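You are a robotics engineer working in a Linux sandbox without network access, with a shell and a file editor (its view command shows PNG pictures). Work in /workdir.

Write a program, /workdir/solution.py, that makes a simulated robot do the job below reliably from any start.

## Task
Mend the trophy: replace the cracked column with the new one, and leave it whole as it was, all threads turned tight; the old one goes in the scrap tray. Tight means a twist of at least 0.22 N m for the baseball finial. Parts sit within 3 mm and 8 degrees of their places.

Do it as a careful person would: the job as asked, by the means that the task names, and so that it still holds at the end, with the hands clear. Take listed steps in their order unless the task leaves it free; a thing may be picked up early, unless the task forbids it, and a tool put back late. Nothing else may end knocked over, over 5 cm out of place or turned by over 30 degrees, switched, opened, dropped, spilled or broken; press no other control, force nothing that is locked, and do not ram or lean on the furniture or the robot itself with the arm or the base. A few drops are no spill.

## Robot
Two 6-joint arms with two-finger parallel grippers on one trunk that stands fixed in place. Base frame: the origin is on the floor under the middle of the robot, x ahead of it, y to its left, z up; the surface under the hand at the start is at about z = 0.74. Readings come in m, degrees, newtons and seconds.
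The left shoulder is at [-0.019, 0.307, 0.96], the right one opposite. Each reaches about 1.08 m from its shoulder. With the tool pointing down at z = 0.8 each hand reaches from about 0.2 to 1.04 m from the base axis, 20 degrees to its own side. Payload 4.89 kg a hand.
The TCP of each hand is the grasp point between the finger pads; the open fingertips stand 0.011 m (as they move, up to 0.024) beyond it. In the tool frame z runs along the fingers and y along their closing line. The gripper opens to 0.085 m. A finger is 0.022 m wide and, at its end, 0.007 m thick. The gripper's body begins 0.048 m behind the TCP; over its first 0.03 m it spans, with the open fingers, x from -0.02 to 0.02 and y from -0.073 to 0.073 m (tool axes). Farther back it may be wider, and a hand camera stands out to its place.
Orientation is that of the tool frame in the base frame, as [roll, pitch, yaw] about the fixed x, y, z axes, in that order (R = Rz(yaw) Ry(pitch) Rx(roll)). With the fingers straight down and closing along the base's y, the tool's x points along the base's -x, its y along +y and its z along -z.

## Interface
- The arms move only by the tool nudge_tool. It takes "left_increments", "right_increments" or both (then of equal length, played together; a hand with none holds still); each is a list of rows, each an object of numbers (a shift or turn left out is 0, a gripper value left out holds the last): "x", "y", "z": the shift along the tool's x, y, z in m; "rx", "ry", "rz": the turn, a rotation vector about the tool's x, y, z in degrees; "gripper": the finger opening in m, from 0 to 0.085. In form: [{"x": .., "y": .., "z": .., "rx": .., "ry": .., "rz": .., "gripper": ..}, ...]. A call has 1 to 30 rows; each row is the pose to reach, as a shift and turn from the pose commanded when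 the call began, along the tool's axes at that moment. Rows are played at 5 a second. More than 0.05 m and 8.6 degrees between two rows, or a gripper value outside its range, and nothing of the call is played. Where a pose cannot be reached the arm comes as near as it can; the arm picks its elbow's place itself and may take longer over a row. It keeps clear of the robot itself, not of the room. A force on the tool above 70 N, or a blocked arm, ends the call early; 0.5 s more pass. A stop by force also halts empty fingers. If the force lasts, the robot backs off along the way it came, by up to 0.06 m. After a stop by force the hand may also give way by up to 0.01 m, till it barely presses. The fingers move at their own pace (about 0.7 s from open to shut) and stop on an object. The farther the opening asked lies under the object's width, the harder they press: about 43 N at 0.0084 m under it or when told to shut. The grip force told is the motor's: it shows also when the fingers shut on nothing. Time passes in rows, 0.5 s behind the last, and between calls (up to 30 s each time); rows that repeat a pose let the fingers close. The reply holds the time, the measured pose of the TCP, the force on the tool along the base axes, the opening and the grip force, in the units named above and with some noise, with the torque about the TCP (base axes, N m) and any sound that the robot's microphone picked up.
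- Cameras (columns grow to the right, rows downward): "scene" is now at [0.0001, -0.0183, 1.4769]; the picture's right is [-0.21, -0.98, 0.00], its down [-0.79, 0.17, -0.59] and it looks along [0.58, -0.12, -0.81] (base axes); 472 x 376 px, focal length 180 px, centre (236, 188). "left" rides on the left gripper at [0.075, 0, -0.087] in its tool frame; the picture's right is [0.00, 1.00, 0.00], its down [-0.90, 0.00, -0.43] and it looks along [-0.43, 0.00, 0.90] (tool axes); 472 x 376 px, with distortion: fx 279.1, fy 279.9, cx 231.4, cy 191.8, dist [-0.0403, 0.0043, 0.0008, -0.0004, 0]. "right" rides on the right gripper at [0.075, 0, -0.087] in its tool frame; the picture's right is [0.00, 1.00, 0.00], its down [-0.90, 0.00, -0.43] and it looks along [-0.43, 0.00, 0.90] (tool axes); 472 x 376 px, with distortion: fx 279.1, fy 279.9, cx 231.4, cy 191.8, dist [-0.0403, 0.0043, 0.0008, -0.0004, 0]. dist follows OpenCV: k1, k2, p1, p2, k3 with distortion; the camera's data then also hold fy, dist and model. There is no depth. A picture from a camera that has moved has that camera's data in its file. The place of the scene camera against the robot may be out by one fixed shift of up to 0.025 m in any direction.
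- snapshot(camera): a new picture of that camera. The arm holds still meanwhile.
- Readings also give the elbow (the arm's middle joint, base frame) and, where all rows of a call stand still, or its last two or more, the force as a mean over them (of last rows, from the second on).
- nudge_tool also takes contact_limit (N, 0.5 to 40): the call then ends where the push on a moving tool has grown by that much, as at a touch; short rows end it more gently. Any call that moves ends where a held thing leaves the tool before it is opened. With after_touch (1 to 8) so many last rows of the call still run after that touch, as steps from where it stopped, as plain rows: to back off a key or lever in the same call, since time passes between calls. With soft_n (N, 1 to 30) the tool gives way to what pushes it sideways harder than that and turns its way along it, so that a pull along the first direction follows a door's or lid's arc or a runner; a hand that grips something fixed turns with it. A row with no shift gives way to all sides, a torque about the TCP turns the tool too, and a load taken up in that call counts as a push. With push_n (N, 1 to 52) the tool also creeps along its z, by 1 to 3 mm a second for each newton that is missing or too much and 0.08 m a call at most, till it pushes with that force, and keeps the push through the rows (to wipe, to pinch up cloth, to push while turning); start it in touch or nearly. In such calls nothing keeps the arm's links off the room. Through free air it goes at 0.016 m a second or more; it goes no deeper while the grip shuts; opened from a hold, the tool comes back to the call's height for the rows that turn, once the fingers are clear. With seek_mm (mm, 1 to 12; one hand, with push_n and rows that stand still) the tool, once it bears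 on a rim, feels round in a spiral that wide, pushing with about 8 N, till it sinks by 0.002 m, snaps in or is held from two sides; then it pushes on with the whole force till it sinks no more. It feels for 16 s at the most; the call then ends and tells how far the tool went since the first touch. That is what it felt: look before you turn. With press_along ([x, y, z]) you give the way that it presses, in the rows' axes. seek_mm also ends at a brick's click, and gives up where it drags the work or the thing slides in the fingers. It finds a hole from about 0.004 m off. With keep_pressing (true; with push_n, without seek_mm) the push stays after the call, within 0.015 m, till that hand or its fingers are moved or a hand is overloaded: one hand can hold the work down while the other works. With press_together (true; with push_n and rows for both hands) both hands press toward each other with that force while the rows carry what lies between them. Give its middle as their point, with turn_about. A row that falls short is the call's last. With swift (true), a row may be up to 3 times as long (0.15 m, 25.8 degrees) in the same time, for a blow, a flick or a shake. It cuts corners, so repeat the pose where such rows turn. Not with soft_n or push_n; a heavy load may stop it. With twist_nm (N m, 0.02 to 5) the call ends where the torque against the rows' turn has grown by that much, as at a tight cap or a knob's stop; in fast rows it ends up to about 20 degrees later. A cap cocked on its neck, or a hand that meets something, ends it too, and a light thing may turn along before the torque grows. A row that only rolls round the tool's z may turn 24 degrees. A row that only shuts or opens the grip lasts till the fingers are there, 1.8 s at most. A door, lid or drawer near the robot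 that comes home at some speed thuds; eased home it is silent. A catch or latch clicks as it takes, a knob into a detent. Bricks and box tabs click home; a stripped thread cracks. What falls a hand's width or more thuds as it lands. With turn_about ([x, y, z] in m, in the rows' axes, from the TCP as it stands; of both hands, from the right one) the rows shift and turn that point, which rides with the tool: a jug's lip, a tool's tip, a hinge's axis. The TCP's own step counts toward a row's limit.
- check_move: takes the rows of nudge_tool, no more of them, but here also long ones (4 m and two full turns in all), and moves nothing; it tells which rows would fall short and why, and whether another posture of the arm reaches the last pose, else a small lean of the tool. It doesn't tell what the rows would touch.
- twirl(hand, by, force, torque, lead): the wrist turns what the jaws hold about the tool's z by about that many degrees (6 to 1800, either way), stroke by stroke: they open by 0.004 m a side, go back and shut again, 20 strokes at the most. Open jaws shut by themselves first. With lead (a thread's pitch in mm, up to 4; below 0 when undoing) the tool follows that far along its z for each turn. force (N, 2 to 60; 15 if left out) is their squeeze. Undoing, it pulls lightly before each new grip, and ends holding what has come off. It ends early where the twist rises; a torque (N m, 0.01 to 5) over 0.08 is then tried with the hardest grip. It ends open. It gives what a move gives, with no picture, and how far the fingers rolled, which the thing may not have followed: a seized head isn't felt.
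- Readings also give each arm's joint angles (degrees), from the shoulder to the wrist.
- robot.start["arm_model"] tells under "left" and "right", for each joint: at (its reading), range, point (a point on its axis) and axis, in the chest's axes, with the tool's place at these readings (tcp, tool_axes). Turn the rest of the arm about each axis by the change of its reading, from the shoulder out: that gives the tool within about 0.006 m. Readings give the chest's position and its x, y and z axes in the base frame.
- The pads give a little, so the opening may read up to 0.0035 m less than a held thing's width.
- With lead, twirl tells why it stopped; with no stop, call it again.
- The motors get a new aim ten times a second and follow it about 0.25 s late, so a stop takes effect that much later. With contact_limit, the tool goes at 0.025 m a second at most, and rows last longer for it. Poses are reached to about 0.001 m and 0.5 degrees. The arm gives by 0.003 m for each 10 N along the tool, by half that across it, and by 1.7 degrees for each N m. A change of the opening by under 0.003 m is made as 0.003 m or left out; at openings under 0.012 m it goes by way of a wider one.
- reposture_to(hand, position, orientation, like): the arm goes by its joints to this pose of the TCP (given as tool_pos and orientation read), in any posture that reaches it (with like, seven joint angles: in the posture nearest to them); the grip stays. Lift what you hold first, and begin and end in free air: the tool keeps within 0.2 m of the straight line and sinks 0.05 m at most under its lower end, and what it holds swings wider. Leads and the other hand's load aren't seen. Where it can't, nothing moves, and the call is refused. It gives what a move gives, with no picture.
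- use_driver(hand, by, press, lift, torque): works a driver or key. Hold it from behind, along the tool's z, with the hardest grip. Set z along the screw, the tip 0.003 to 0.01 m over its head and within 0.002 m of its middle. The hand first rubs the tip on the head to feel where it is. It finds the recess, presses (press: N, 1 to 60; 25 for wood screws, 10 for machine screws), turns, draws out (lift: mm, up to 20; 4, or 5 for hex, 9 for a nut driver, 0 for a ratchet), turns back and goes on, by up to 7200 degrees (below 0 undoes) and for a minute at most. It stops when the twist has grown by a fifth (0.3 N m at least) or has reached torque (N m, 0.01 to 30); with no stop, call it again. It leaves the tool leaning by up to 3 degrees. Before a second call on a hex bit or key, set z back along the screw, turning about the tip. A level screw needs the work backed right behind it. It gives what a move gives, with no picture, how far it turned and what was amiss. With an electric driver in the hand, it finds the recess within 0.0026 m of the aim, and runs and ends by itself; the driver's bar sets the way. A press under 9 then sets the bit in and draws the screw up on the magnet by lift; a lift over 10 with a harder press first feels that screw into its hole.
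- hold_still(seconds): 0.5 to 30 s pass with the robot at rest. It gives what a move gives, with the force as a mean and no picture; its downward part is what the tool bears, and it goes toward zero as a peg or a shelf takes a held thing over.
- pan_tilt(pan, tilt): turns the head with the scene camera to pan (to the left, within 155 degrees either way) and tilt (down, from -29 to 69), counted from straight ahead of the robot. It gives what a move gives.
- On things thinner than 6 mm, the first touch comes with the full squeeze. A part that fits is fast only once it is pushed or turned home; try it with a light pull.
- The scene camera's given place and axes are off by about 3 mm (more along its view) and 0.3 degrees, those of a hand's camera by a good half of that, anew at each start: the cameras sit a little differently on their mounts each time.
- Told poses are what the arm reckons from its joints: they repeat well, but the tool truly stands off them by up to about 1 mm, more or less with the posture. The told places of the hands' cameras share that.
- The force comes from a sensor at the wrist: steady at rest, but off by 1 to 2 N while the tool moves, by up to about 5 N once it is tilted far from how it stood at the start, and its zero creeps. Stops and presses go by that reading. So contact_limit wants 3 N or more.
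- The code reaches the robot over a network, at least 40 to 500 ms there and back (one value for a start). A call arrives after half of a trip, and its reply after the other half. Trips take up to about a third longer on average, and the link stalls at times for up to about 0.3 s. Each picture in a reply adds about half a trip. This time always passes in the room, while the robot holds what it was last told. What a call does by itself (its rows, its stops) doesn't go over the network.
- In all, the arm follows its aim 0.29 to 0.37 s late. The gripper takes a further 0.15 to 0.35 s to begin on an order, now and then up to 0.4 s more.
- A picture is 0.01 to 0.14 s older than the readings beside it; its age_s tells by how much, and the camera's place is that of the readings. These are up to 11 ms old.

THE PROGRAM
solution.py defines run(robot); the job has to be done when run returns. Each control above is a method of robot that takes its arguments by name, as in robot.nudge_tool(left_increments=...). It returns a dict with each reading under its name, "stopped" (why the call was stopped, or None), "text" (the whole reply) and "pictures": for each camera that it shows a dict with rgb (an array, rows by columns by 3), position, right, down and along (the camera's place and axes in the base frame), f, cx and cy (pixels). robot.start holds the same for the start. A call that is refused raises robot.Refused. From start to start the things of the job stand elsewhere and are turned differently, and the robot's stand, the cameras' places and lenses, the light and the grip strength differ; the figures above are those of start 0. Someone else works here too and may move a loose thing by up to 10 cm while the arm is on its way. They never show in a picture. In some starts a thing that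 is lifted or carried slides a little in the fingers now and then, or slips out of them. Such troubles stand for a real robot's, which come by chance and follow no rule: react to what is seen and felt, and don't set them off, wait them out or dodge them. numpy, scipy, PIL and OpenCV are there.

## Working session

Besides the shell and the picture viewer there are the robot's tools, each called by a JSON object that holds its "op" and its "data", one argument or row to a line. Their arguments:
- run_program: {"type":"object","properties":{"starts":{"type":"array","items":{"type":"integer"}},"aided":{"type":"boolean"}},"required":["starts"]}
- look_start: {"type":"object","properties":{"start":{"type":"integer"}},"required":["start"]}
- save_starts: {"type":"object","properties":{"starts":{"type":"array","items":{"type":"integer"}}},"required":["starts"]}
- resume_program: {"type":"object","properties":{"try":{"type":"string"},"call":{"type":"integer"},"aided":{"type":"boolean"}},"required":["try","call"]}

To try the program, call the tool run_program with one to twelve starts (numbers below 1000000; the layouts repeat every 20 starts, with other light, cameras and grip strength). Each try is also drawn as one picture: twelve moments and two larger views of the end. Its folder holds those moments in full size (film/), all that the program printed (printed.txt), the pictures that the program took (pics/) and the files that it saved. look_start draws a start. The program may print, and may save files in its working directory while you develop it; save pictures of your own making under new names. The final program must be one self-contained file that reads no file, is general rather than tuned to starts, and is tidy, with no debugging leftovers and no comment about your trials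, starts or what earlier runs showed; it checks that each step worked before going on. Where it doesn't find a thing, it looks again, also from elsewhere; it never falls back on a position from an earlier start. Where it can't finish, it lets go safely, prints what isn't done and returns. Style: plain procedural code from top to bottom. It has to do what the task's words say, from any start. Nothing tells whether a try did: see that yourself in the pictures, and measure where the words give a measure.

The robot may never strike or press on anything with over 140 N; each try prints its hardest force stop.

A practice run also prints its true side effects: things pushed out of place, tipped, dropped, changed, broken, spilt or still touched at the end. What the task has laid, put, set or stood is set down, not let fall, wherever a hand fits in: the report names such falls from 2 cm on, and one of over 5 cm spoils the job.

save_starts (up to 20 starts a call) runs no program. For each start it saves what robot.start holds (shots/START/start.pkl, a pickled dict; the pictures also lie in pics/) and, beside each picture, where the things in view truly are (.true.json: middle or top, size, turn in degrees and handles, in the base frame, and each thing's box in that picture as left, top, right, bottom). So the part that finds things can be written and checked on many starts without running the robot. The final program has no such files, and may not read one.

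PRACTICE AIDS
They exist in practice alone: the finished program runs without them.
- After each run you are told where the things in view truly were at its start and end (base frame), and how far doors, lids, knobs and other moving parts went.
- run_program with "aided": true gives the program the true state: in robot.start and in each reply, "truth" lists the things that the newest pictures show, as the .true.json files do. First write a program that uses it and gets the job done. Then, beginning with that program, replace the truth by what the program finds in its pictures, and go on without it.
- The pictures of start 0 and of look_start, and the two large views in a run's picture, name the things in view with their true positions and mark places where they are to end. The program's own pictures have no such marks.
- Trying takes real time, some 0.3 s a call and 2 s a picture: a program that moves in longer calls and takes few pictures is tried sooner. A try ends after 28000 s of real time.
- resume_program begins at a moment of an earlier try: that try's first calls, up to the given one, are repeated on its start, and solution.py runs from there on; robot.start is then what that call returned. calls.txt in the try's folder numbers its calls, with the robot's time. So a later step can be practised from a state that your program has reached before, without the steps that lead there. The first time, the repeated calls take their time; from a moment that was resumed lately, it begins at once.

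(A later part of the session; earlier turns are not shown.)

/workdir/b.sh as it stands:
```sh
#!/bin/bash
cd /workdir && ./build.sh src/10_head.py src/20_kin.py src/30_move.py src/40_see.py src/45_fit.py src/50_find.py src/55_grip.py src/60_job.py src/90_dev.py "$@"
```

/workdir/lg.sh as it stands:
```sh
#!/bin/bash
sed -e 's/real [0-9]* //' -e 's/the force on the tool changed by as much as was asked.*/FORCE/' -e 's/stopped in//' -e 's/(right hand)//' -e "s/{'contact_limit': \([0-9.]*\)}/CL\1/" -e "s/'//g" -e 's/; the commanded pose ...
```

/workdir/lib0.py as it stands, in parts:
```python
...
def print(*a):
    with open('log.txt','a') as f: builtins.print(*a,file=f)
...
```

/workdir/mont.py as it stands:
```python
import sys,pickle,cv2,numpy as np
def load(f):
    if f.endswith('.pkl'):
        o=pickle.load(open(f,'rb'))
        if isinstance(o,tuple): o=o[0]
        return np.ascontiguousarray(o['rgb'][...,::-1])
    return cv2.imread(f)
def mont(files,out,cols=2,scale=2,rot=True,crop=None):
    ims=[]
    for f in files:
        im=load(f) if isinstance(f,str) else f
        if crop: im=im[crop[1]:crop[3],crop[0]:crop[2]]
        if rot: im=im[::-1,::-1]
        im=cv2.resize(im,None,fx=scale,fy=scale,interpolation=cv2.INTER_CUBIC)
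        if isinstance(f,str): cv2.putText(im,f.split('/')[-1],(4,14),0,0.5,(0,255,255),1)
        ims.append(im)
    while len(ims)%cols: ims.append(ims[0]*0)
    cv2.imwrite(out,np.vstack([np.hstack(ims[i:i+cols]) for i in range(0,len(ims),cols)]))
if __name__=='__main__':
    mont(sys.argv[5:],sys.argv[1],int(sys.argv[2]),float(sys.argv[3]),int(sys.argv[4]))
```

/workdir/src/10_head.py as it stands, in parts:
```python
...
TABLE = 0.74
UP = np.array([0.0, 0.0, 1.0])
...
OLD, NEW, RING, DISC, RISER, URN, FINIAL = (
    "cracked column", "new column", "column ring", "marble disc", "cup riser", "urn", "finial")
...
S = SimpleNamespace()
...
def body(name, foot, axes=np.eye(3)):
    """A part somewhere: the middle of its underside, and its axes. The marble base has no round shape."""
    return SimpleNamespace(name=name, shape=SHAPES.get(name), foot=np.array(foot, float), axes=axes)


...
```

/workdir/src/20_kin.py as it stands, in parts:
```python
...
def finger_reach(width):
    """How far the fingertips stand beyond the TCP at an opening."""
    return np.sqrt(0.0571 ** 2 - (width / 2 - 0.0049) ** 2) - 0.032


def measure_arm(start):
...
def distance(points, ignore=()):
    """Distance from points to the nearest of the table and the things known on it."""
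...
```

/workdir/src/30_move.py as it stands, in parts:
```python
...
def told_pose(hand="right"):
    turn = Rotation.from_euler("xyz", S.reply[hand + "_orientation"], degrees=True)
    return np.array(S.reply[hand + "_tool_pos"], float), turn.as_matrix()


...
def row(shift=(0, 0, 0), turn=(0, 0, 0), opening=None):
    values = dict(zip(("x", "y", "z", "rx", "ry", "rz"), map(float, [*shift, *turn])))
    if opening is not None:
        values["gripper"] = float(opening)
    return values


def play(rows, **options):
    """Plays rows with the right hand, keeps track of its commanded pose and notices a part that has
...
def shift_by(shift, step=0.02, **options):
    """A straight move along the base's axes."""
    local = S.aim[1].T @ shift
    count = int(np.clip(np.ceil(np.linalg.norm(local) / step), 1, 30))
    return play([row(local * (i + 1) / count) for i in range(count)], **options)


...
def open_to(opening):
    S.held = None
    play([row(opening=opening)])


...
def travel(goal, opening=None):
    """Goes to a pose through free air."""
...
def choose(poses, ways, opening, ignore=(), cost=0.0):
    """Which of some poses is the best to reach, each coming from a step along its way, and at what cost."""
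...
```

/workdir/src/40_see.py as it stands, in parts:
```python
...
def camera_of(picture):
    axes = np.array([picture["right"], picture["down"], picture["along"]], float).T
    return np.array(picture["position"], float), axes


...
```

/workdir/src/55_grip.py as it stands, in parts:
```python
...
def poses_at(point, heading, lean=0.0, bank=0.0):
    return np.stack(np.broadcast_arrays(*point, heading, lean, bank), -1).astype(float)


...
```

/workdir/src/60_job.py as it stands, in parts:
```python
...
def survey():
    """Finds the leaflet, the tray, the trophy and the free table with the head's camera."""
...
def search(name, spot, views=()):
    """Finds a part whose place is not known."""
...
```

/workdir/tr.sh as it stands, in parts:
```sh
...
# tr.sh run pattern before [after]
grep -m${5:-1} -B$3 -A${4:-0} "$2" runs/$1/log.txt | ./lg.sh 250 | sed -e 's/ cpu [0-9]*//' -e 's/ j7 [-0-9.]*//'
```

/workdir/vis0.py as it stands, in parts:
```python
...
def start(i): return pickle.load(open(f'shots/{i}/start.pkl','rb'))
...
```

```bash
cd /workdir; sed -n '/STEP taking off the cup/,/STEP taking off the marble/p' runs/011_start29/log.txt | grep -v "^route\|^LOOK\|travel\|on_rod" | ./lg.sh 600 | sed -e 's/; \(finial\|urn\|new column\|cracked column\|leaflet\|column ring\)[^;]*//g; s/ j7 [-0-9.]*//' | cut -c1-215 | head -60
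```

```text
STEP taking off the cup riser
      = column ring [0.516, -0.105, 0.853] y-109.0 t0
see_trophy [0.6041, 0.247] 0.7588000297546387 1.2104
  play 276.9 trim.shift_by 1 {x: -0.0007, y: 0.0001, z: 0.0005}  | [0.509, -0.1072, 1.0025] [29.2, 35.3, -0.1] F [-0.9, 0.9, -0.9] T [-0.08, -0.18, -0.13] w 0.066 err [-0.5, 0.4, -0.0] 
  play 278.8 take_off.shift_by 4 {x: 0.0414, z: 0.0589}  | [0.5094, -0.1074, 0.9303] [29.2, 35.3, -0.1] F [-1.4, 1.2, -0.7] T [-0.12, -0.21, -0.17] w 0.066 err [-0.1, 0.2, -0.2] 
see_trophy [-0.1806, 0.4387] 0.8079000115394592 1.2119
  play 282.5 feel.shift_by 8 {x: 0.0172, z: 0.0246} CL6 | [0.5093, -0.1074, 0.9007] [29.2, 35.3, -0.1] F [-2.0, 1.1, -0.2] T [-0.12, -0.23, -0.18] w 0.066 err [-0.2, 0.2, 0.2] 
  play 284.6 grasp.close_to 2 {gripper: 0.0276}  | [0.509, -0.109, 0.9023] [29.6, 35.3, 0.0] F [-2.02, -2.11, 1.72] T [0.01, -0.16, -0.15] w 0.0381 err [-0.5, -1.4, 1.8] 
      = column ring [0.516, -0.104, 0.853] y-110.0 t0; disc [0.516, -0.104, 0.866] y-110.0 t0; riser [0.516, -0.104, 0.887] y-113.0 t2
  play 291.0 feel.shift_by 26 {x: -0.0586, y: -0.0001, z: -0.0835} CL12 | [0.5092, -0.1077, 1.0029] [29.7, 35.1, -0.3] F [-1.7, 1.6, -1.6] T [-0.14, -0.28, -0.23] w 0.0296 err [-0.3, -0.1, 0.4] 
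      = base [0.517, -0.104, 0.849] y-110.0 t0; disc [0.517, -0.105, 0.866] y-109.0 t0; riser [0.516, -0.104, 0.979] y-110.0 t0
TROUBLE the cup riser slipped out of the fingers
  play 292.7 back_off.open_to 1 {gripper: 0.0556}  | [0.5092, -0.1077, 1.0028] [29.7, 35.1, -0.3] F [-1.47, 1.33, -1.27] T [-0.1, -0.23, -0.19] w 0.0558 err [0.0, 0.0, -0.1] 
      = riser [0.517, -0.104, 0.886] y-114.0 t0
  play 294.7 feel.shift_by 4 {x: -0.007, z: -0.0099} CL15 | [0.5093, -0.1075, 1.0142] [29.7, 35.1, -0.3] F [-1.1, 0.7, -1.7] T [-0.03, -0.24, -0.14] w 0.0558 err [0.1, 0.2, -0.8] 
see_trophy [0.3046, -0.8587] 0.808899998664856 1.2558
see_trophy [0.5848, 0.3596] 0.6991999745368958 1.183
  play 301.2 trim.shift_by 1 {x: -0.0005, y: 0.0005, z: -0.0003}  | [0.5093, -0.106, 1.0029] [19.3, 34.8, 0.2] F [-1.6, 0.2, -1.1] T [0.0, -0.26, -0.1] w 0.0663 err [0.0, 0.6, -0.0] 
  play 303.2 take_off.shift_by 4 {x: 0.0412, z: 0.0591}  | [0.5089, -0.1058, 0.9306] [19.3, 34.8, 0.2] F [-1.4, 0.5, -0.4] T [-0.06, -0.19, -0.1] w 0.0663 err [-0.4, 0.8, -0.3] 
see_trophy [-0.3115, 0.2196] 0.6967999935150146 1.1687
  play 305.3 trim.shift_by 1 {y: -0.0007, z: 0.0001}  | [0.5091, -0.1073, 0.9309] [19.4, 34.8, 0.2] F [-1.2, 0.6, -0.9] T [-0.06, -0.2, -0.12] w 0.0663 err [-0.6, -0.1, 0.0] 
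  play 308.1 feel.shift_by 8 {x: 0.0172, z: 0.0246} CL6 | [0.5095, -0.1069, 0.9007] [19.4, 34.8, 0.2] F [-1.2, 1.2, -0.7] T [-0.13, -0.17, -0.15] w 0.0663 err [-0.2, 0.3, -0.2] 
  play 309.4 trim.shift_by 1 {x: 0.0001, y: 0.0005}  | [0.5093, -0.106, 0.9007] [19.3, 34.8, 0.2] F [-1.3, 0.6, -0.7] T [-0.07, -0.2, -0.11] w 0.0663 err [-0.1, 0.7, -0.0] 
  play 311.5 grasp.close_to 2 {gripper: 0.0276}  | [0.5077, -0.1059, 0.9035] [19.3, 34.9, -0.1] F [-3.36, 0.34, 2.24] T [-0.14, -0.18, -0.1] w 0.0377 err [-1.7, 0.8, 2.8] 
      = base [0.517, -0.105, 0.849] y-110.0 t0; disc [0.517, -0.105, 0.866] y-109.0 t1; riser [0.517, -0.104, 0.887] y-109.0 t3
  play 313.4 feel.shift_by 26 {x: -0.0583, y: 0.0001, z: -0.0837} CL12 | [0.5092, -0.1065, 0.9085] [19.4, 35.0, 0.1] F [-2.8, 0.1, 2.3] T [-0.02, -0.23, -0.11] w 0.0292 err [-0.2, 0.2, 0.0] STOP  row 4 : FORCE
      = base [0.517, -0.104, 0.849] y-110.0 t0; disc [0.517, -0.105, 0.866] y-109.0 t0; riser [0.517, -0.104, 0.886] y-107.0 t0
TROUBLE the cup riser slipped out of the fingers
  play 315.2 back_off.open_to 1 {gripper: 0.0552}  | [0.5094, -0.1065, 0.9075] [19.4, 35.0, 0.1] F [-1.61, 0.57, 0.15] T [-0.08, -0.17, -0.12] w 0.0558 err [0.2, 0.0, -1.0] 
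  play 321.9 feel.shift_by 27 {x: -0.0611, y: 0.0002, z: -0.0872} CL15 | [0.5091, -0.1063, 1.0136] [19.4, 35.0, 0.1] F [-1.0, 0.5, -1.5] T [-0.04, -0.21, -0.13] w 0.0558 err [-0.1, 0.2, -1.4] 
see_trophy [-0.0767, -0.4007] 0.7935000061988831 1.3015
see_trophy [0.4988, 0.448] 0.6959999799728394 1.1895
  play 329.1 trim.shift_by 1 {x: -0.0003, y: 0.0002, z: -0.0006}  | [0.5096, -0.1065, 1.0019] [20.0, 34.9, 0.1] F [-1.4, 0.6, -1.0] T [-0.06, -0.24, -0.13] w 0.0663 err [0.3, 0.1, -1.1] 
  play 331.0 take_off.shift_by 4 {x: 0.0412, y: -0.0001, z: 0.0591}  | [0.5095, -0.1064, 0.93] [20.0, 34.9, 0.1] F [-1.3, 0.6, -0.7] T [-0.07, -0.2, -0.12] w 0.0663 err [0.2, 0.2, -1.0] 
see_trophy [-0.0977, 0.1692] 0.6597999930381775 1.1767
  play 333.2 trim.shift_by 1 {x: -0.0004, y: 0.0001, z: -0.0004}  | [0.5096, -0.1064, 0.9302] [20.0, 34.9, 0.1] F [-1.2, 0.9, -0.7] T [-0.1, -0.18, -0.13] w 0.0663 err [0.2, 0.0, -1.3] 
  play 335.9 feel.shift_by 8 {x: 0.0172, z: 0.0246} CL6 | [0.51, -0.1063, 0.9009] [20.0, 34.9, 0.1] F [-1.4, 1.1, -0.6] T [-0.12, -0.2, -0.16] w 0.0663 err [0.6, 0.1, -0.6] 
  play 337.2 trim.shift_by 1 {x: 0.0005, y: 0.0002}  | [0.5088, -0.1065, 0.9009] [20.0, 34.9, 0.1] F [-0.6, 1.3, -0.3] T [-0.15, -0.09, -0.15] w 0.0663 err [-0.2, -0.1, -0.3] 
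  play 339.4 grasp.close_to 2 {gripper: 0.0276}  | [0.5081, -0.1063, 0.9018] [20.0, 34.9, 0.0] F [-2.77, 1.36, 0.94] T [-0.15, -0.17, -0.15] w 0.0381 err [-0.9, 0.1, 0.6] 
      = riser [0.517, -0.104, 0.886] y-105.0 t1
  play 345.0 feel.shift_by 26 {x: -0.0583, y: 0.0002, z: -0.0837} CL12 | [0.5091, -0.1064, 0.9927] [19.9, 34.9, 0.0] F [-1.8, 1.2, -1.0] T [-0.12, -0.26, -0.2] w 0.0275 err [0.1, -0.0, 0.0] STOP  row 24 : the held t
      = riser [0.517, -0.104, 0.966] y-92.0 t4
TROUBLE the cup riser slipped out of the fingers
  play 347.0 back_off.open_to 1 {gripper: 0.0535}  | [0.5089, -0.1064, 0.9926] [20.0, 34.9, 0.1] F [-1.64, 1.02, -0.94] T [-0.13, -0.23, -0.19] w 0.0537 err [-0.2, 0.0, -0.1] 
      = riser [0.517, -0.105, 0.886] y-93.0 t0
  play 349.4 feel.shift_by 6 {x: -0.0128, z: -0.0183} CL15 | [0.5088, -0.1066, 1.0153] [20.0, 34.9, 0.1] F [-1.0, 0.9, -1.4] T [-0.07, -0.21, -0.16] w 0.0537 err [-0.3, -0.2, 0.3] 
see_trophy [-0.2994, -0.7231] 0.8169000148773193 1.2664
see_trophy [-0.0203, 0.1897] 0.7263000011444092 1.2349
  play 357.7 take_off.shift_by 4 {x: 0.0413, z: 0.059}  | [0.5097, -0.1072, 0.9306] [19.7, 35.0, -0.2] F [-1.5, 0.9, -1.1] T [-0.09, -0.24, -0.15] w 0.0663 err [0.4, -0.3, -0.1] 
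see_trophy [0.3129, 0.3531] 0.7702000141143799 1.2036
  play 359.9 trim.shift_by 1 {x: -0.0001, y: 0.0008, z: 0.0001}  | [0.5094, -0.106, 0.9305] [19.7, 35.0, -0.2] F [-1.1, 0.7, -1.3] T [-0.04, -0.21, -0.11] w 0.0663 err [0.2, 0.1, -0.1] 
  play 362.6 feel.shift_by 8 {x: 0.0172, z: 0.0246} CL6 | [0.5096, -0.1063, 0.9006] [19.7, 35.0, -0.2] F [-1.8, 0.7, -0.4] T [-0.07, -0.22, -0.11] w 0.0663 err [0.4, -0.2, -0.0] 
  play 364.7 grasp.close_to 2 {gripper: 0.0276}  | [0.5096, -0.1063, 0.9006] [19.7, 35.0, -0.2] F [-1.48, 0.58, -0.48] T [-0.05, -0.19, -0.1] w 0.0367 err [0.4, -0.2, -0.0] 
      = riser [0.517, -0.104, 0.886] y-93.0 t0
  play 371.1 feel.shift_by 26 {x: -0.0585, y: -0.0001, z: -0.0836} CL12 | [0.5097, -0.1065, 1.0026] [19.7, 35.0, -0.2] F [-1.1, 0.9, -1.8] T [-0.07, -0.24, -0.14] w 0.0367 err [0.5, -0.4, -0.0] 
      = riser [0.517, -0.105, 0.988] y-93.0 t0
see_trophy [-0.198, -0.1796] 0.6579999923706055 0.9631
see_held cup riser [-0.3165, 0.0377, 0.3851] [0.3192, 0.3812, -0.2248] 0.9157999753952026
      = riser [0.49, 0.069, 0.792] y-103.0 t4
see_held cup riser [1.2051, 0.0415, 1.421] [-0.2, 3.4, 0.1] 0.8752999901771545
```

```bash
cd /workdir; cat > gs.py <<'E'
import re,glob,sys,collections
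R=collections.defaultdict(list)
for f in sorted(glob.glob(f'runs/{sys.argv[1]}_start*/log.txt')):
    L=[l for l in open(f)]; step=''
    for i,l in enumerate(L):
        if l.startswith('STEP'): step=l[5:].strip()
        if 'grasp.close_to' in l:
            F=eval(re.search(r' F (\[.*?\])',l).group(1)); w=float(re.search(r' w ([\d.]+)',l).group(1)); e=eval(re.search(r'err (\[.*?\])',l).group(1))
            prev=[x for x in L[:i] if x.startswith('  play')][-1]; F0=eval(re.search(r' F (\[.*?\])',prev).group(1)); e0=eval(re.search(r'err (\[.*?\])',prev).group(1))
            nxt=[x for x in L[i+1:i+12] if x.startswith(('  play','TROUBLE'))][:2]; w2=float((re.search(r' w ([\d.]+)',nxt[0]) or [0,0])[1])
            R[step].append('%s:%.1f>%.1f/F%+.0f/z%+.1f%s'%(f.split('start')[1].split('/')[0],w*1000,w2*1000,F[2]-F0[2],e[2]-e0[2],'!!' if any('TROUBLE' in x for x in nxt) else ''))
for k,v in R.items(): print(k,' '.join(v))
E
python3 gs.py 011
```

```text
taking off the urn 20:56.5>56.5/F+1/z+0.2 20:49.3>0.0/F+2/z+1.1!! 20:54.8>54.8/F+0/z+0.3 20:56.5>56.5/F+0/z+0.3 21:56.4>56.4/F+0/z+0.2 22:56.4>56.4/F+1/z+0.2 23:56.5>56.5/F+0/z+0.3 24:56.2>56.2/F+1/z+0.2 25:56.4>56.4/F+1/z+0.3 26:56.6>56.6/F+0/z+0.0 27:56.4>56.4/F+1/z+0.3 28:56.4>56.4/F+0/z+0.3 29:56.4>56.4/F+0/z+0.4 30:56.3>56.3/F-0/z+0.1 32:56.3>56.3/F+0/z+0.1
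taking off the cup riser 20:40.0>40.0/F-0/z+0.1 21:37.2>37.2/F+0/z+0.1 22:37.3>37.3/F+0/z-0.1 23:38.2>38.2/F-0/z+0.0 24:38.4>38.4/F+1/z+0.2 25:39.5>39.5/F+1/z+0.2 26:38.2>38.2/F+0/z+0.1 27:38.0>38.0/F+0/z+0.1 28:38.4>37.9/F+0/z+0.2 29:38.1>29.6/F+2/z+1.6!! 29:37.7>29.2/F+3/z+2.8!! 29:38.1>27.5/F+1/z+0.9!! 29:36.7>36.7/F-0/z+0.0 30:39.7>39.7/F-0/z+0.0 32:38.3>38.3/F+0/z+0.1
taking off the marble disc 20:55.5>54.0/F+1/z+0.3 21:55.6>55.6/F+0/z+0.2 22:53.5>53.5/F-0/z+0.1 23:54.0>54.0/F-0/z+0.1 24:57.4>57.4/F+0/z+0.0 25:56.7>56.7/F+0/z-0.1 26:57.3>57.3/F+0/z-0.1 27:53.6>53.6/F+0/z+0.4 28:54.0>54.0/F+0/z-0.2 29:53.7>53.7/F+0/z+0.2 30:58.0>58.0/F+0/z+0.1 32:56.0>55.7/F+0/z+0.1
taking off the column ring 20:46.7>37.2/F+0/z+0.1!! 20:48.0>48.0/F+0/z+0.1 21:47.6>47.6/F+0/z+0.1 22:47.2>47.2/F+0/z+0.0 23:47.5>47.5/F+0/z+0.1 24:48.3>48.3/F+1/z+0.6 25:46.8>46.8/F+0/z+0.1 26:49.9>49.9/F+0/z+0.0 27:46.4>46.4/F-0/z+0.1 28:48.5>48.5/F+2/z+0.5 29:50.0>50.0/F+0/z+0.2 30:49.9>49.9/F+0/z+0.1 32:46.4>46.4/F+0/z+0.1
scrapping the cracked column 20:42.0>42.0/F+0/z+0.0 21:39.3>39.3/F-0/z+0.1 21:38.7>38.7/F+0/z+0.1 22:39.6>39.3/F+0/z+0.0 23:39.6>39.6/F-0/z+0.0 24:40.3>40.3/F+0/z+0.1 25:41.1>41.1/F+0/z+0.0 26:41.7>41.7/F+0/z+0.2 27:40.9>40.9/F+0/z+0.1 28:40.8>40.8/F+0/z-0.1 29:41.1>41.1/F+0/z+0.3 30:42.0>42.0/F+0/z+0.1 32:39.1>39.1/F+0/z+0.1
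mounting the new column 20:39.3>39.3/F-0/z+1.1 21:40.8>40.8/F+0/z+0.1 22:39.6>39.6/F+0/z+0.1 23:38.9>38.9/F+0/z+0.0 23:38.9>38.9/F-0/z+0.0 23:41.8>41.8/F+0/z+0.0 24:41.0>41.0/F+0/z+0.0 25:40.3>40.3/F+0/z-0.1 26:38.6>38.6/F-0/z+0.0 27:40.9>40.9/F+0/z+0.0 28:41.5>41.5/F-0/z+0.1 29:41.1>41.1/F-0/z+0.2 30:42.0>42.0/F+0/z+0.1 32:41.5>41.5/F-0/z+0.1
mounting the column ring 21:48.1>48.1/F+0/z+0.1 22:46.9>46.9/F+0/z+0.2 23:47.2>47.2/F+0/z+0.2 24:47.9>47.9/F+0/z+1.4 25:47.6>47.6/F+0/z+0.1 26:48.4>48.4/F+0/z+0.2 27:46.7>35.2/F+3/z+3.2!! 27:50.0>50.0/F+0/z+0.0 28:46.3>46.3/F+0/z+0.1 29:50.0>50.0/F+0/z+0.1 30:49.9>49.9/F+0/z+0.0 32:46.1>46.1/F-0/z+0.1
mounting the marble disc 21:57.7>57.7/F+0/z+0.1 22:58.1>58.1/F+0/z+0.1 23:54.0>54.0/F-0/z+0.0 24:57.4>57.4/F+1/z+0.2 25:55.1>55.1/F+1/z+0.5 26:57.3>57.3/F+0/z+0.3 27:53.6>53.6/F+1/z+0.2 28:54.0>54.0/F-0/z+0.2 29:58.1>58.1/F+0/z+0.1 30:58.0>58.0/F-0/z+0.1 32:53.9>53.9/F+2/z+0.1
mounting the cup riser 21:40.0>40.0/F+0/z+0.1 22:38.3>20.1/F+2/z+1.2!! 22:39.9>39.9/F+0/z+0.0 23:38.5>38.5/F+1/z+0.8 24:39.9>39.9/F+0/z+0.1 25:38.5>38.5/F+1/z+0.4 26:38.2>38.2/F+0/z+0.1 27:37.6>37.6/F+0/z+0.0 28:38.4>38.4/F+0/z+0.3 30:39.7>39.7/F+0/z+0.1
mounting the urn 21:56.4>56.4/F+0/z+0.1 22:56.4>56.4/F+0/z+0.2 23:56.5>56.5/F+0/z+0.2 24:56.2>56.2/F+0/z+0.2 25:56.4>56.4/F+1/z+0.2 26:56.6>56.6/F+0/z+0.2 27:56.4>56.4/F+1/z+0.5 28:56.4>56.4/F+0/z+0.2 30:56.3>56.3/F+1/z+0.3
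mounting the finial 21:34.3>34.3/F+0/z+0.0 22:34.0>34.0/F+1/z+0.0 23:34.6>34.6/F+0/z+0.1 24:34.6>34.6/F+0/z+0.2 25:34.1>34.1/F+0/z+0.1 26:33.9>33.9/F+0/z+0.3 27:34.0>34.0/F+0/z+0.1 28:34.1>34.1/F+0/z+0.2 28:34.1>34.1/F+0/z+0.0 30:33.9>33.9/F+0/z+0.1
```

```bash
cd /workdir; d=runs/011_start20; python3 mont.py my/m.png 3 1 0 $d/018*.pkl $d/019*.pkl $d/021*.pkl $d/066*.pkl $d/067*.pkl runs/011_start32/01[12]*.pkl  runs/011_start32/053*.pkl runs/011_start32/054*.pkl
cat > x7.py <<'E'

def run(robot):
    S.robot, S.reply = robot, robot.start
    S.arm, S.aim = measure_arm(robot.start), told_pose()
    position, axes = camera_of(robot.start["pictures"]["right"])
    S.camera = S.aim[1].T @ (position - S.aim[0]), S.aim[1].T @ axes
    S.mounting, S.table_tone = np.zeros(6), {}
    S.leaflet = S.tray = S.trophy = S.free = S.held = None
    S.stack, S.loose, S.unscrewed = [OLD,RING,DISC,RISER,URN,FINIAL], {}, 0.0
    survey()
    c=[t for t in robot.start["truth"] if t["name"]=="new column"][0]["centre"]; S.loose[NEW]=body(NEW,[c[0],c[1],TABLE])
    gap=distance(S.free+0.01*UP,["table"]); spot=S.free[np.argmax(np.minimum(gap,0.13)-0.2*np.linalg.norm(S.free[:,:2]-[0.48,-0.2],axis=1))]
    for lean in (0,27):
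        P=poses_at(spot+0.05*UP,np.arange(0,360,10.),lean); pose=P[choose(P,0.03*UP,0.085)[0]]
        travel(pose); out=[]
        for w in (0.085,0.066,0.055,0.047,0.037,0.015):
            open_to(w); a=np.radians(lean); model=finger_reach(w)*np.cos(a)+0.011*np.sin(a)
            shift_by((TABLE+model+0.004-told_pose()[0][2])*UP); play([row()]*3); f0=S.reply["right_mean force"][2]; s=""
            for k in range(7):
                d=S.aim[1].T@(-0.0012*UP); play([row(d)]*3); z=told_pose()[0][2]-TABLE-model; f=S.reply["right_mean force"][2]-f0
                s+=" %.1f/%.0f"%(z*1000,f)
                if f>3: break
            print(lean,w,s); shift_by(0.015*UP)
    shift_by(0.1*UP)
E
./b.sh x7.py
```

```text
1646 solution.py
```

View /workdir/my/m.png

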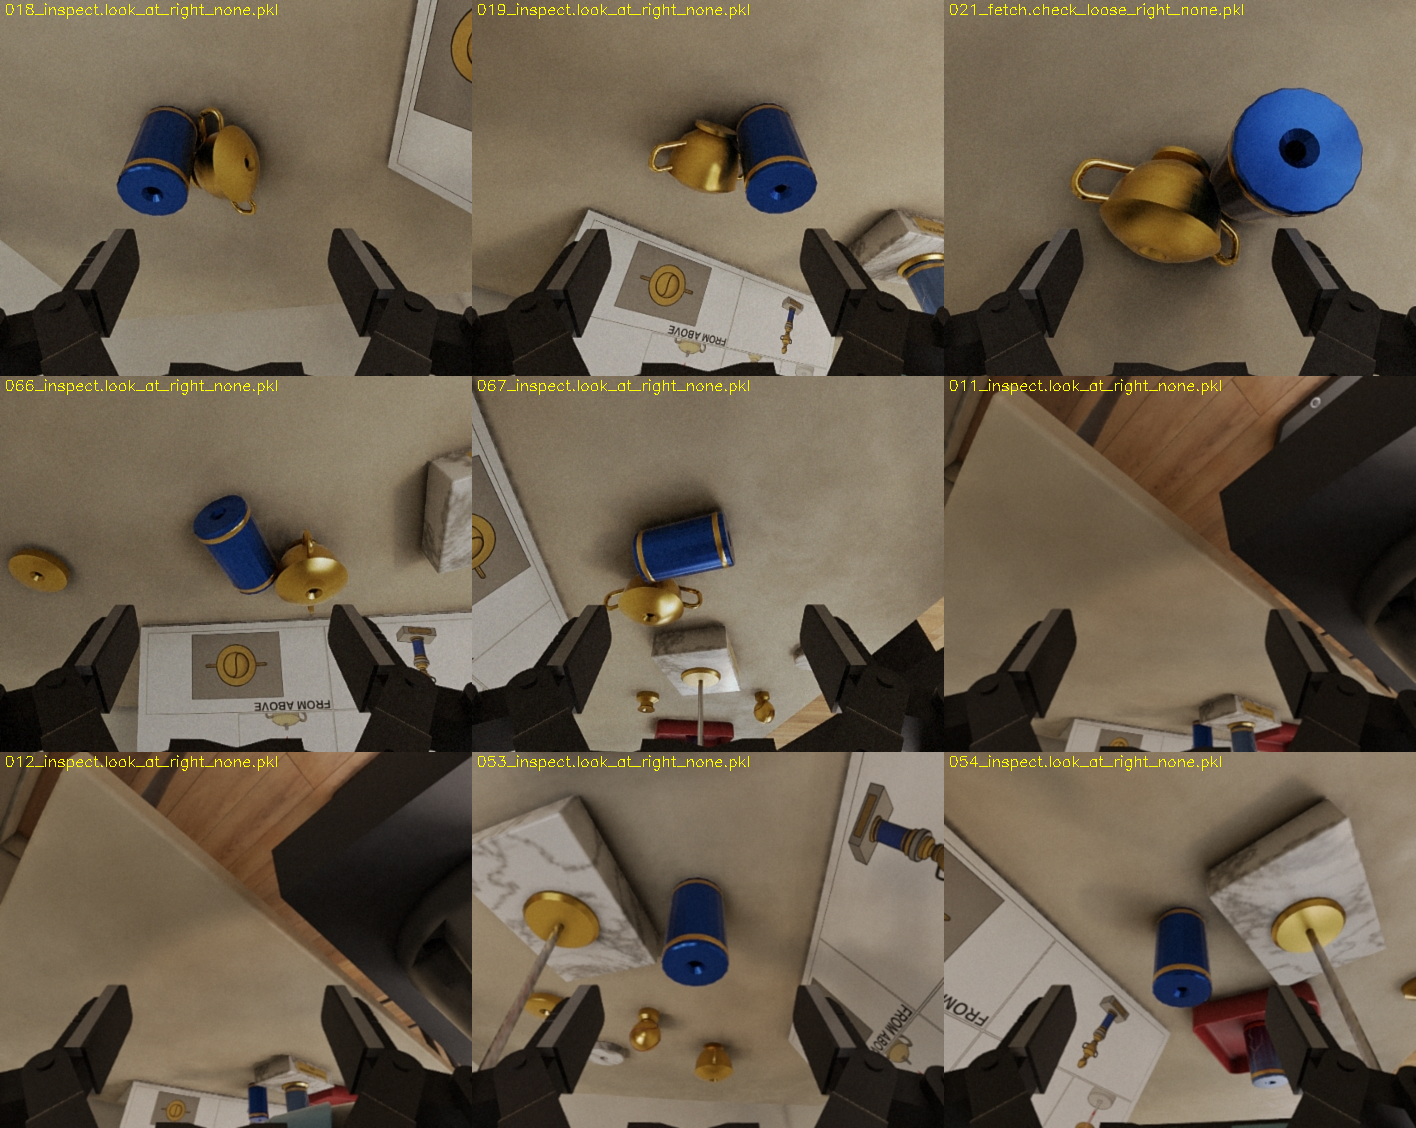

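{"op": "run_program", "data": {
  "starts": [9,3],
  "aided": true
}}

```text
start 9: the program ran to its end; ended at 156 s after 120 calls; force stops 0; side effects: none; picture: runs/013_start9/film.png
truly, at the start (base frame, m): trophy base middle [0.518, -0.105, 0.849], turned -113.0 degrees; new column middle [0.335, -0.24, 0.775], turned 63.0 degrees; column ring middle [0.518, -0.105, 0.853], turned -113.0 degrees; marble disc middle [0.518, -0.105, 0.866], turned -113.0 degrees; cup riser middle [0.518, -0.105, 0.886], turned -113.0 degrees; trophy urn middle [0.518, -0.105, 0.923], turned -113.0 degrees; baseball finial middle [0.518, -0.105, 0.971], turned -113.0 degrees; cracked column middle [0.518, -0.105, 0.812], turned -113.0 degrees; scrap top [0.46, 0.24, 0.744], turned -90.0 degrees; trophy leaflet middle [0.706, -0.129, 0.873], turned -89.0 degrees; scrap tray middle [0.46, 0.24, 0.755], turned -90.0 degrees
truly, at the end (base frame, m): trophy base middle [0.518, -0.105, 0.849], turned -113.0 degrees; new column middle [0.335, -0.24, 0.775], turned 63.0 degrees; column ring middle [0.518, -0.105, 0.853], turned -113.0 degrees; marble disc middle [0.518, -0.105, 0.866], turned -113.0 degrees; cup riser middle [0.518, -0.105, 0.886], turned -113.0 degrees; trophy urn middle [0.518, -0.105, 0.923], turned -113.0 degrees; baseball finial middle [0.518, -0.105, 0.971], turned -113.0 degrees; cracked column middle [0.518, -0.105, 0.812], turned -113.0 degrees; scrap top [0.46, 0.24, 0.744], turned -90.0 degrees; trophy leaflet middle [0.706, -0.129, 0.873], turned -89.0 degrees
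0 0.085  3.1/0 1.3/-0 0.3/-0 -0.3/1 -0.3/6
0 0.066  3.0/0 2.1/0 0.9/0 -0.7/1 -0.7/3 -0.8/6
0 0.055  2.7/0 1.6/0 0.2/0 -0.7/1 -0.7/3
0 0.047  2.3/-0 1.3/0 0.2/0 -0.9/0 -0.9/2 -0.9/6
0 0.037  2.6/-0 1.7/0 0.8/0 -0.3/0 -1.0/2 -1.0/6
0 0.015  2.7/-0 1.6/-0 -0.0/0 -1.0/0 -1.0/3 -1.0/6
27 0.085  2.4/-0 1.2/-0 0.2/-0 -0.4/3 -0.4/5
27 0.066  3.1/0 2.0/-0 0.6/-0 -0.6/-0 -0.7/3 -0.7/6
27 0.055  3.2/0 2.4/0 1.1/1 -0.7/1 -0.8/3 -0.8/6
27 0.047  2.9/0 1.3/0 0.2/0 -0.8/1 -0.9/3
27 0.037  2.7/-0 1.5/-0 0.7/0 -0.3/0 -0.8/2 -0.8/6
27 0.015  2.9/-0 1.8/-0 0.1/-0 -0.8/-0 -0.8/2 -0.8/5

start 3: the program ran to its end; ended at 170 s after 110 calls; force stops 0; side effects: none; picture: runs/013_start3/film.png
truly, at the start (base frame, m): trophy base middle [0.453, -0.159, 0.849], turned -98.0 degrees; new column middle [0.353, -0.371, 0.775], turned -22.0 degrees; column ring middle [0.453, -0.159, 0.853], turned -98.0 degrees; marble disc middle [0.453, -0.159, 0.866], turned -98.0 degrees; cup riser middle [0.453, -0.159, 0.886], turned -98.0 degrees; trophy urn middle [0.453, -0.159, 0.923], turned -98.0 degrees; baseball finial middle [0.453, -0.159, 0.971], turned -98.0 degrees; cracked column middle [0.453, -0.159, 0.812], turned -98.0 degrees; scrap top [0.41, 0.24, 0.744], turned -90.0 degrees; trophy leaflet middle [0.656, -0.214, 0.873], turned -88.0 degrees
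truly, at the end (base frame, m): trophy base middle [0.453, -0.159, 0.849], turned -98.0 degrees; new column middle [0.353, -0.371, 0.775], turned -22.0 degrees; column ring middle [0.453, -0.159, 0.853], turned -98.0 degrees; marble disc middle [0.453, -0.159, 0.866], turned -98.0 degrees; cup riser middle [0.453, -0.159, 0.886], turned -98.0 degrees; trophy urn middle [0.453, -0.159, 0.923], turned -98.0 degrees; baseball finial middle [0.453, -0.159, 0.971], turned -98.0 degrees; cracked column middle [0.453, -0.159, 0.812], turned -98.0 degrees; scrap top [0.41, 0.24, 0.744], turned -90.0 degrees; trophy leaflet middle [0.656, -0.214, 0.873], turned -88.0 degrees
0 0.085  3.0/0 1.8/0 1.0/0 -0.3/2 -0.3/7
0 0.066  2.9/0 0.8/0 -0.1/1 -0.3/3
0 0.055  3.5/0 2.4/0 0.7/0 -0.4/0 -0.5/3
0 0.047  2.9/0 1.8/-0 0.8/-0 -0.1/-0 -0.3/5
0 0.037  2.8/0 1.5/-0 0.2/-0 -0.6/1 -0.6/7
0 0.015  3.0/-0 2.4/0 1.4/0 -0.6/1 -0.6/4
27 0.085  2.8/0 1.5/0 0.4/0 0.0/2 0.0/8
27 0.066  2.8/-0 1.7/-0 0.9/0 -0.1/0 -0.2/7
27 0.055  2.7/0 1.5/0 0.6/0 -0.3/1 -0.3/4
27 0.047  2.8/-0 1.9/-0 -0.1/-0 -0.4/3 -0.5/7
27 0.037  3.2/0 1.8/0 0.8/1 -0.3/4
27 0.015  3.1/-0 1.6/-0 0.7/-1 -0.6/-0 -0.6/6
```

```bash
cd /workdir; python3 - <<'E'
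import re,glob
for f in sorted(glob.glob('runs/011_start*/log.txt')):
    L=open(f).read()
    if 'STEP mounting the finial' not in L: continue
    base=urn=None; out=[]; on=False
    for l in L.split('\n'):
        m=re.search(r'base \[[^\]]*\] y(\S+)',l); base=float(m.group(1)) if m else base
        m=re.search(r'urn \[[^\]]*\] y(\S+)',l); urn=float(m.group(1)) if m else urn
        if l.startswith('STEP mounting the finial'): on=True
        if on and (l.startswith(('STEP','torques','finial set')) ): out.append('%s b%d u%d'%(re.sub(r'(\.\d{4})\d+',r'\1',l[:50]).replace('STEP mounting the finial','').replace('torques ',''),base,urn))
    out=[o for o in out if not o.startswith('[] ')]
    print(f[9:16],' | '.join(out),'END b%d u%d'%(base,urn))
E
grep -h "new column \[[^]]*\] y[^ ]* t1[0-9][0-9]" -o runs/011_start*/log.txt | sort | uniq -c | head -3;  grep "new column \[[^]]*\] y[^ ]* t[0-9]*" -o runs/011_start23/log.txt | tail -22 | tr '\n' ';' | sed 's/new column//g'; sed -n '/STEP mounting the finial/,$p' runs/011_start21/log.txt | grep -A1 "roll_by\|twists" | ./lg.sh 400 | grep -v "^--\|      |" | tail -16 | sed -e 's/; \(finial\|disc\|new column\|cracked column\|leaflet\|column ring\|riser\)[^;]*//g' | cut -c1-220
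```

```text
start21  b-112 u-121 | finial set 0.0065 b-112 u-121 | [0.37, 0.41, 0.61, 0.73, 0.51] b-113 u-122 END b-114 u-123
start22  b-77 u-77 | finial set 0.0098 b-77 u-77 | [0.24, 0.25, 0.4, 0.44, 0.38] b-78 u-78 END b-79 u-79
start23  b-98 u-98 | finial set 0.0097 b-98 u-98 | [0.27, 0.33, 0.34, 0.31, 0.45] b-101 u-102 END b-101 u-102
start24  b-23 u-23 | finial set 0.0107 b-22 u-23 | [0.29, 0.36, 0.31, 0.38, 0.49] b-29 u-29 END b-29 u-29
start25  b-113 u-114 | finial set 0.0107 b-113 u-114 | [0.47, 0.43, 0.53, 0.64, 0.54] b-111 u-112 END b-111 u-112
start26  b-135 u-135 | finial set 0.0075 b-135 u-134 | [0.4, 0.39, 0.4, 0.53, 0.52] b-139 u-138 END b-140 u-139
start27  b-49 u-48 | finial set 0.0088 b-49 u-48 | [0.39, 0.49, 0.42, 0.25, 0.35] b-49 u-49 END b-49 u-49
start28  b-121 u-121 | finial set 0.008 b-121 u-121 | [0.43, 0.41, 0.34, 0.56, 0.49] b-124 u-124 END b-124 u-124
start30  b-110 u-111 | finial set 0.0087 b-110 u-111 | [0.34, 0.37, 0.26, 0.39, 0.45] b-110 u-111 END b-110 u-111
      1 new column [0.423, -0.128, 1.03] y82.0 t180
      1 new column [0.429, -0.33, 0.813] y22.0 t177
      1 new column [0.43, -0.329, 0.775] y22.0 t180
 [0.353, -0.371, 0.775] y-22.0 t0; [0.353, -0.371, 0.815] y-22.0 t0; [0.444, -0.337, 0.759] y52.0 t90; [0.444, -0.336, 0.8] y52.0 t90; [0.429, -0.33, 0.813] y22.0 t177; [0.43, -0.33, 0.813] y22.0 t177; [0.43, -0.329, 0.794] y22.0 t180; [0.43, -0.329, 0.775] y22.0 t180; [0.43, -0.329, 0.815] y22.0 t180; [0.423, -0.128, 1.03] y82.0 t180; [0.453, -0.159, 1.01] y82.0 t180; [0.454, -0.158, 1.01] y82.0 t180; [0.453, -0.158, 0.982] y82.0 t180; [0.454, -0.158, 0.82] y77.0 t180; [0.454, -0.158, 0.812] y77.0 t180; [0.453, -0.158, 0.812] y77.0 t180; [0.452, -0.157, 0.812] y76.0 t180; [0.453, -0.157, 0.812] y76.0 t180; [0.452, -0.157, 0.812]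 y76.0 t180; [0.452, -0.157, 0.812] y75.0 t180; [0.451, -0.156, 0.812] y74.0 t180; [0.451, -0.155, 0.812] y74.0 t180;  play 908.0 tighten.roll_by 15 {rz: 330.0} {twist_nm: 0.2, push_n: 5} | [0.3109, -0.1003, 0.9873] [-132.4, -0.1, 0.0] F [-2.0, -3.6, 5.5] T [-0.06, -0.28, 0.03] w 0.0341 j7 165.0 err [1.1, -0.2, -1.3] 
  play 914.9 grip_finial.roll_by 15 {rz: -330.1}  | [0.3107, -0.0999, 0.9875] [-162.5, 0.3, 0.0] F [0.1, 0.0, 0.2] T [-0.02, 0.01, 0.01] w 0.0484 j7 -165.0 err [-0.2, 0.2, 0.1] 
  play 923.6 tighten.roll_by 15 {rz: 330.0} {twist_nm: 0.2, push_n: 5} | [0.3116, -0.0995, 0.9865] [-132.1, -0.1, 0.0] F [-2.1, -0.9, 5.1] T [-0.08, -0.23, 0.05] w 0.0343 j7 164.7 err [0.2, 0.4, -1.0] 
  play 930.7 grip_finial.roll_by 15 {rz: -330.3}  | [0.3114, -0.0992, 0.9867] [-162.2, 0.1, 0.1] F [-0.4, 0.1, 0.3] T [-0.04, -0.06, 0.02] w 0.0481 j7 -165.1 err [-0.2, 0.3, 0.2] 
  play 939.8 tighten.roll_by 15 {rz: 330.0} {twist_nm: 0.2, push_n: 5} | [0.3116, -0.0999, 0.9853] [-131.9, -0.2, 0.1] F [-1.6, 0.4, 2.6] T [-0.06, -0.26, 0.05] w 0.0341 j7 164.6 err [0.2, 0.1, -1.0] 
  play 946.6 grip_finial.roll_by 15 {rz: -329.5}  | [0.3115, -0.0997, 0.9849] [-162.5, 0.2, 0.1] F [-0.3, 0.4, 0.0] T [-0.08, -0.05, 0.01] w 0.0484 j7 -164.8 err [-0.1, 0.3, -0.3] 
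  play 954.4 tighten.roll_by 15 {rz: 330.0} {twist_nm: 0.2, push_n: 5} | [0.3116, -0.0998, 0.9842] [-132.5, -0.2, 0.0] F [-1.2, -1.0, 5.4] T [-0.02, -0.32, 0.05] w 0.0341 j7 165.1 err [0.0, 0.2, -1.0] 
  play 961.1 grip_finial.roll_by 15 {rz: -330.1}  | [0.3115, -0.0994, 0.9844] [-162.5, 0.1, 0.0] F [-0.2, -0.2, 0.3] T [0.01, -0.02, 0.01] w 0.0484 j7 -164.8 err [-0.3, 0.3, 0.1] 
  play 970.9 tighten.roll_by 28 {rz: 330.0} {twist_nm: 0.15, push_n: 15} | [0.3113, -0.0996, 0.9831] [-132.3, -0.2, -0.1] F [-2.7, -1.9, 13.4] T [-0.07, -0.26, 0.04] w 0.0341 j7 164.9 err [-0.5, 0.1, -1.2] 
  play 977.9 grip_finial.roll_by 15 {rz: -330.0}  | [0.3114, -0.0995, 0.9814] [-162.5, 0.3, 0.0] F [-0.4, 0.2, 0.1] T [-0.04, -0.06, 0.01] w 0.0476 j7 -164.9 err [0.1, 0.1, -0.9] 
  play 986.8 tighten.roll_by 28 {rz: 330.0} {twist_nm: 0.15, push_n: 15} | [0.3116, -0.0997, 0.9828] [0.4, 0.1, -0.3] F [0.6, 0.2, 1.5] T [-0.16, 0.09, -0.19] w 0.0341 j7 32.4 err [0.0, 0.0, 0.0] STOP  row 19 : the torqu
  play 988.1 twists.roll_by 1 {rz: 8.0} {push_n: 15} | [0.3117, -0.0997, 0.9827] [-5.4, 0.3, -0.4] F [-2.1, -1.4, 13.3] T [-0.27, -0.03, 0.37] w 0.0341 j7 38.3 err [0.1, 0.0, -0.1] 
  play 989.3 twists.roll_by 1 {rz: 8.0} {push_n: 15} | [0.3117, -0.0998, 0.9823] [-13.3, 0.3, -0.1] F [-1.6, -1.8, 12.5] T [-0.17, 0.0, 0.41] w 0.0341 j7 46.1 err [0.1, -0.1, -0.5] 
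  play 990.5 twists.roll_by 1 {rz: 8.0} {push_n: 15} | [0.3119, -0.0999, 0.982] [-20.9, 0.4, -0.1] F [-1.0, -2.3, 12.3] T [-0.04, 0.04, 0.61] w 0.0341 j7 53.8 err [0.3, -0.2, -0.8] 
  play 991.7 twists.roll_by 1 {rz: 8.0} {push_n: 15} | [0.3118, -0.1002, 0.9814] [-29.0, 0.5, 0.1] F [-1.3, -2.1, 12.5] T [-0.04, -0.01, 0.73] w 0.0343 j7 61.8 err [0.2, -0.5, -1.4] 
  play 992.9 twists.roll_by 1 {rz: 8.0} {push_n: 15} | [0.312, -0.1001, 0.9804] [-37.2, 0.6, 0.2] F [-2.0, -2.7, 13.8] T [-0.03, -0.04, 0.51] w 0.0343 j7 70.1 err [0.4, -0.4, -2.4] 
```

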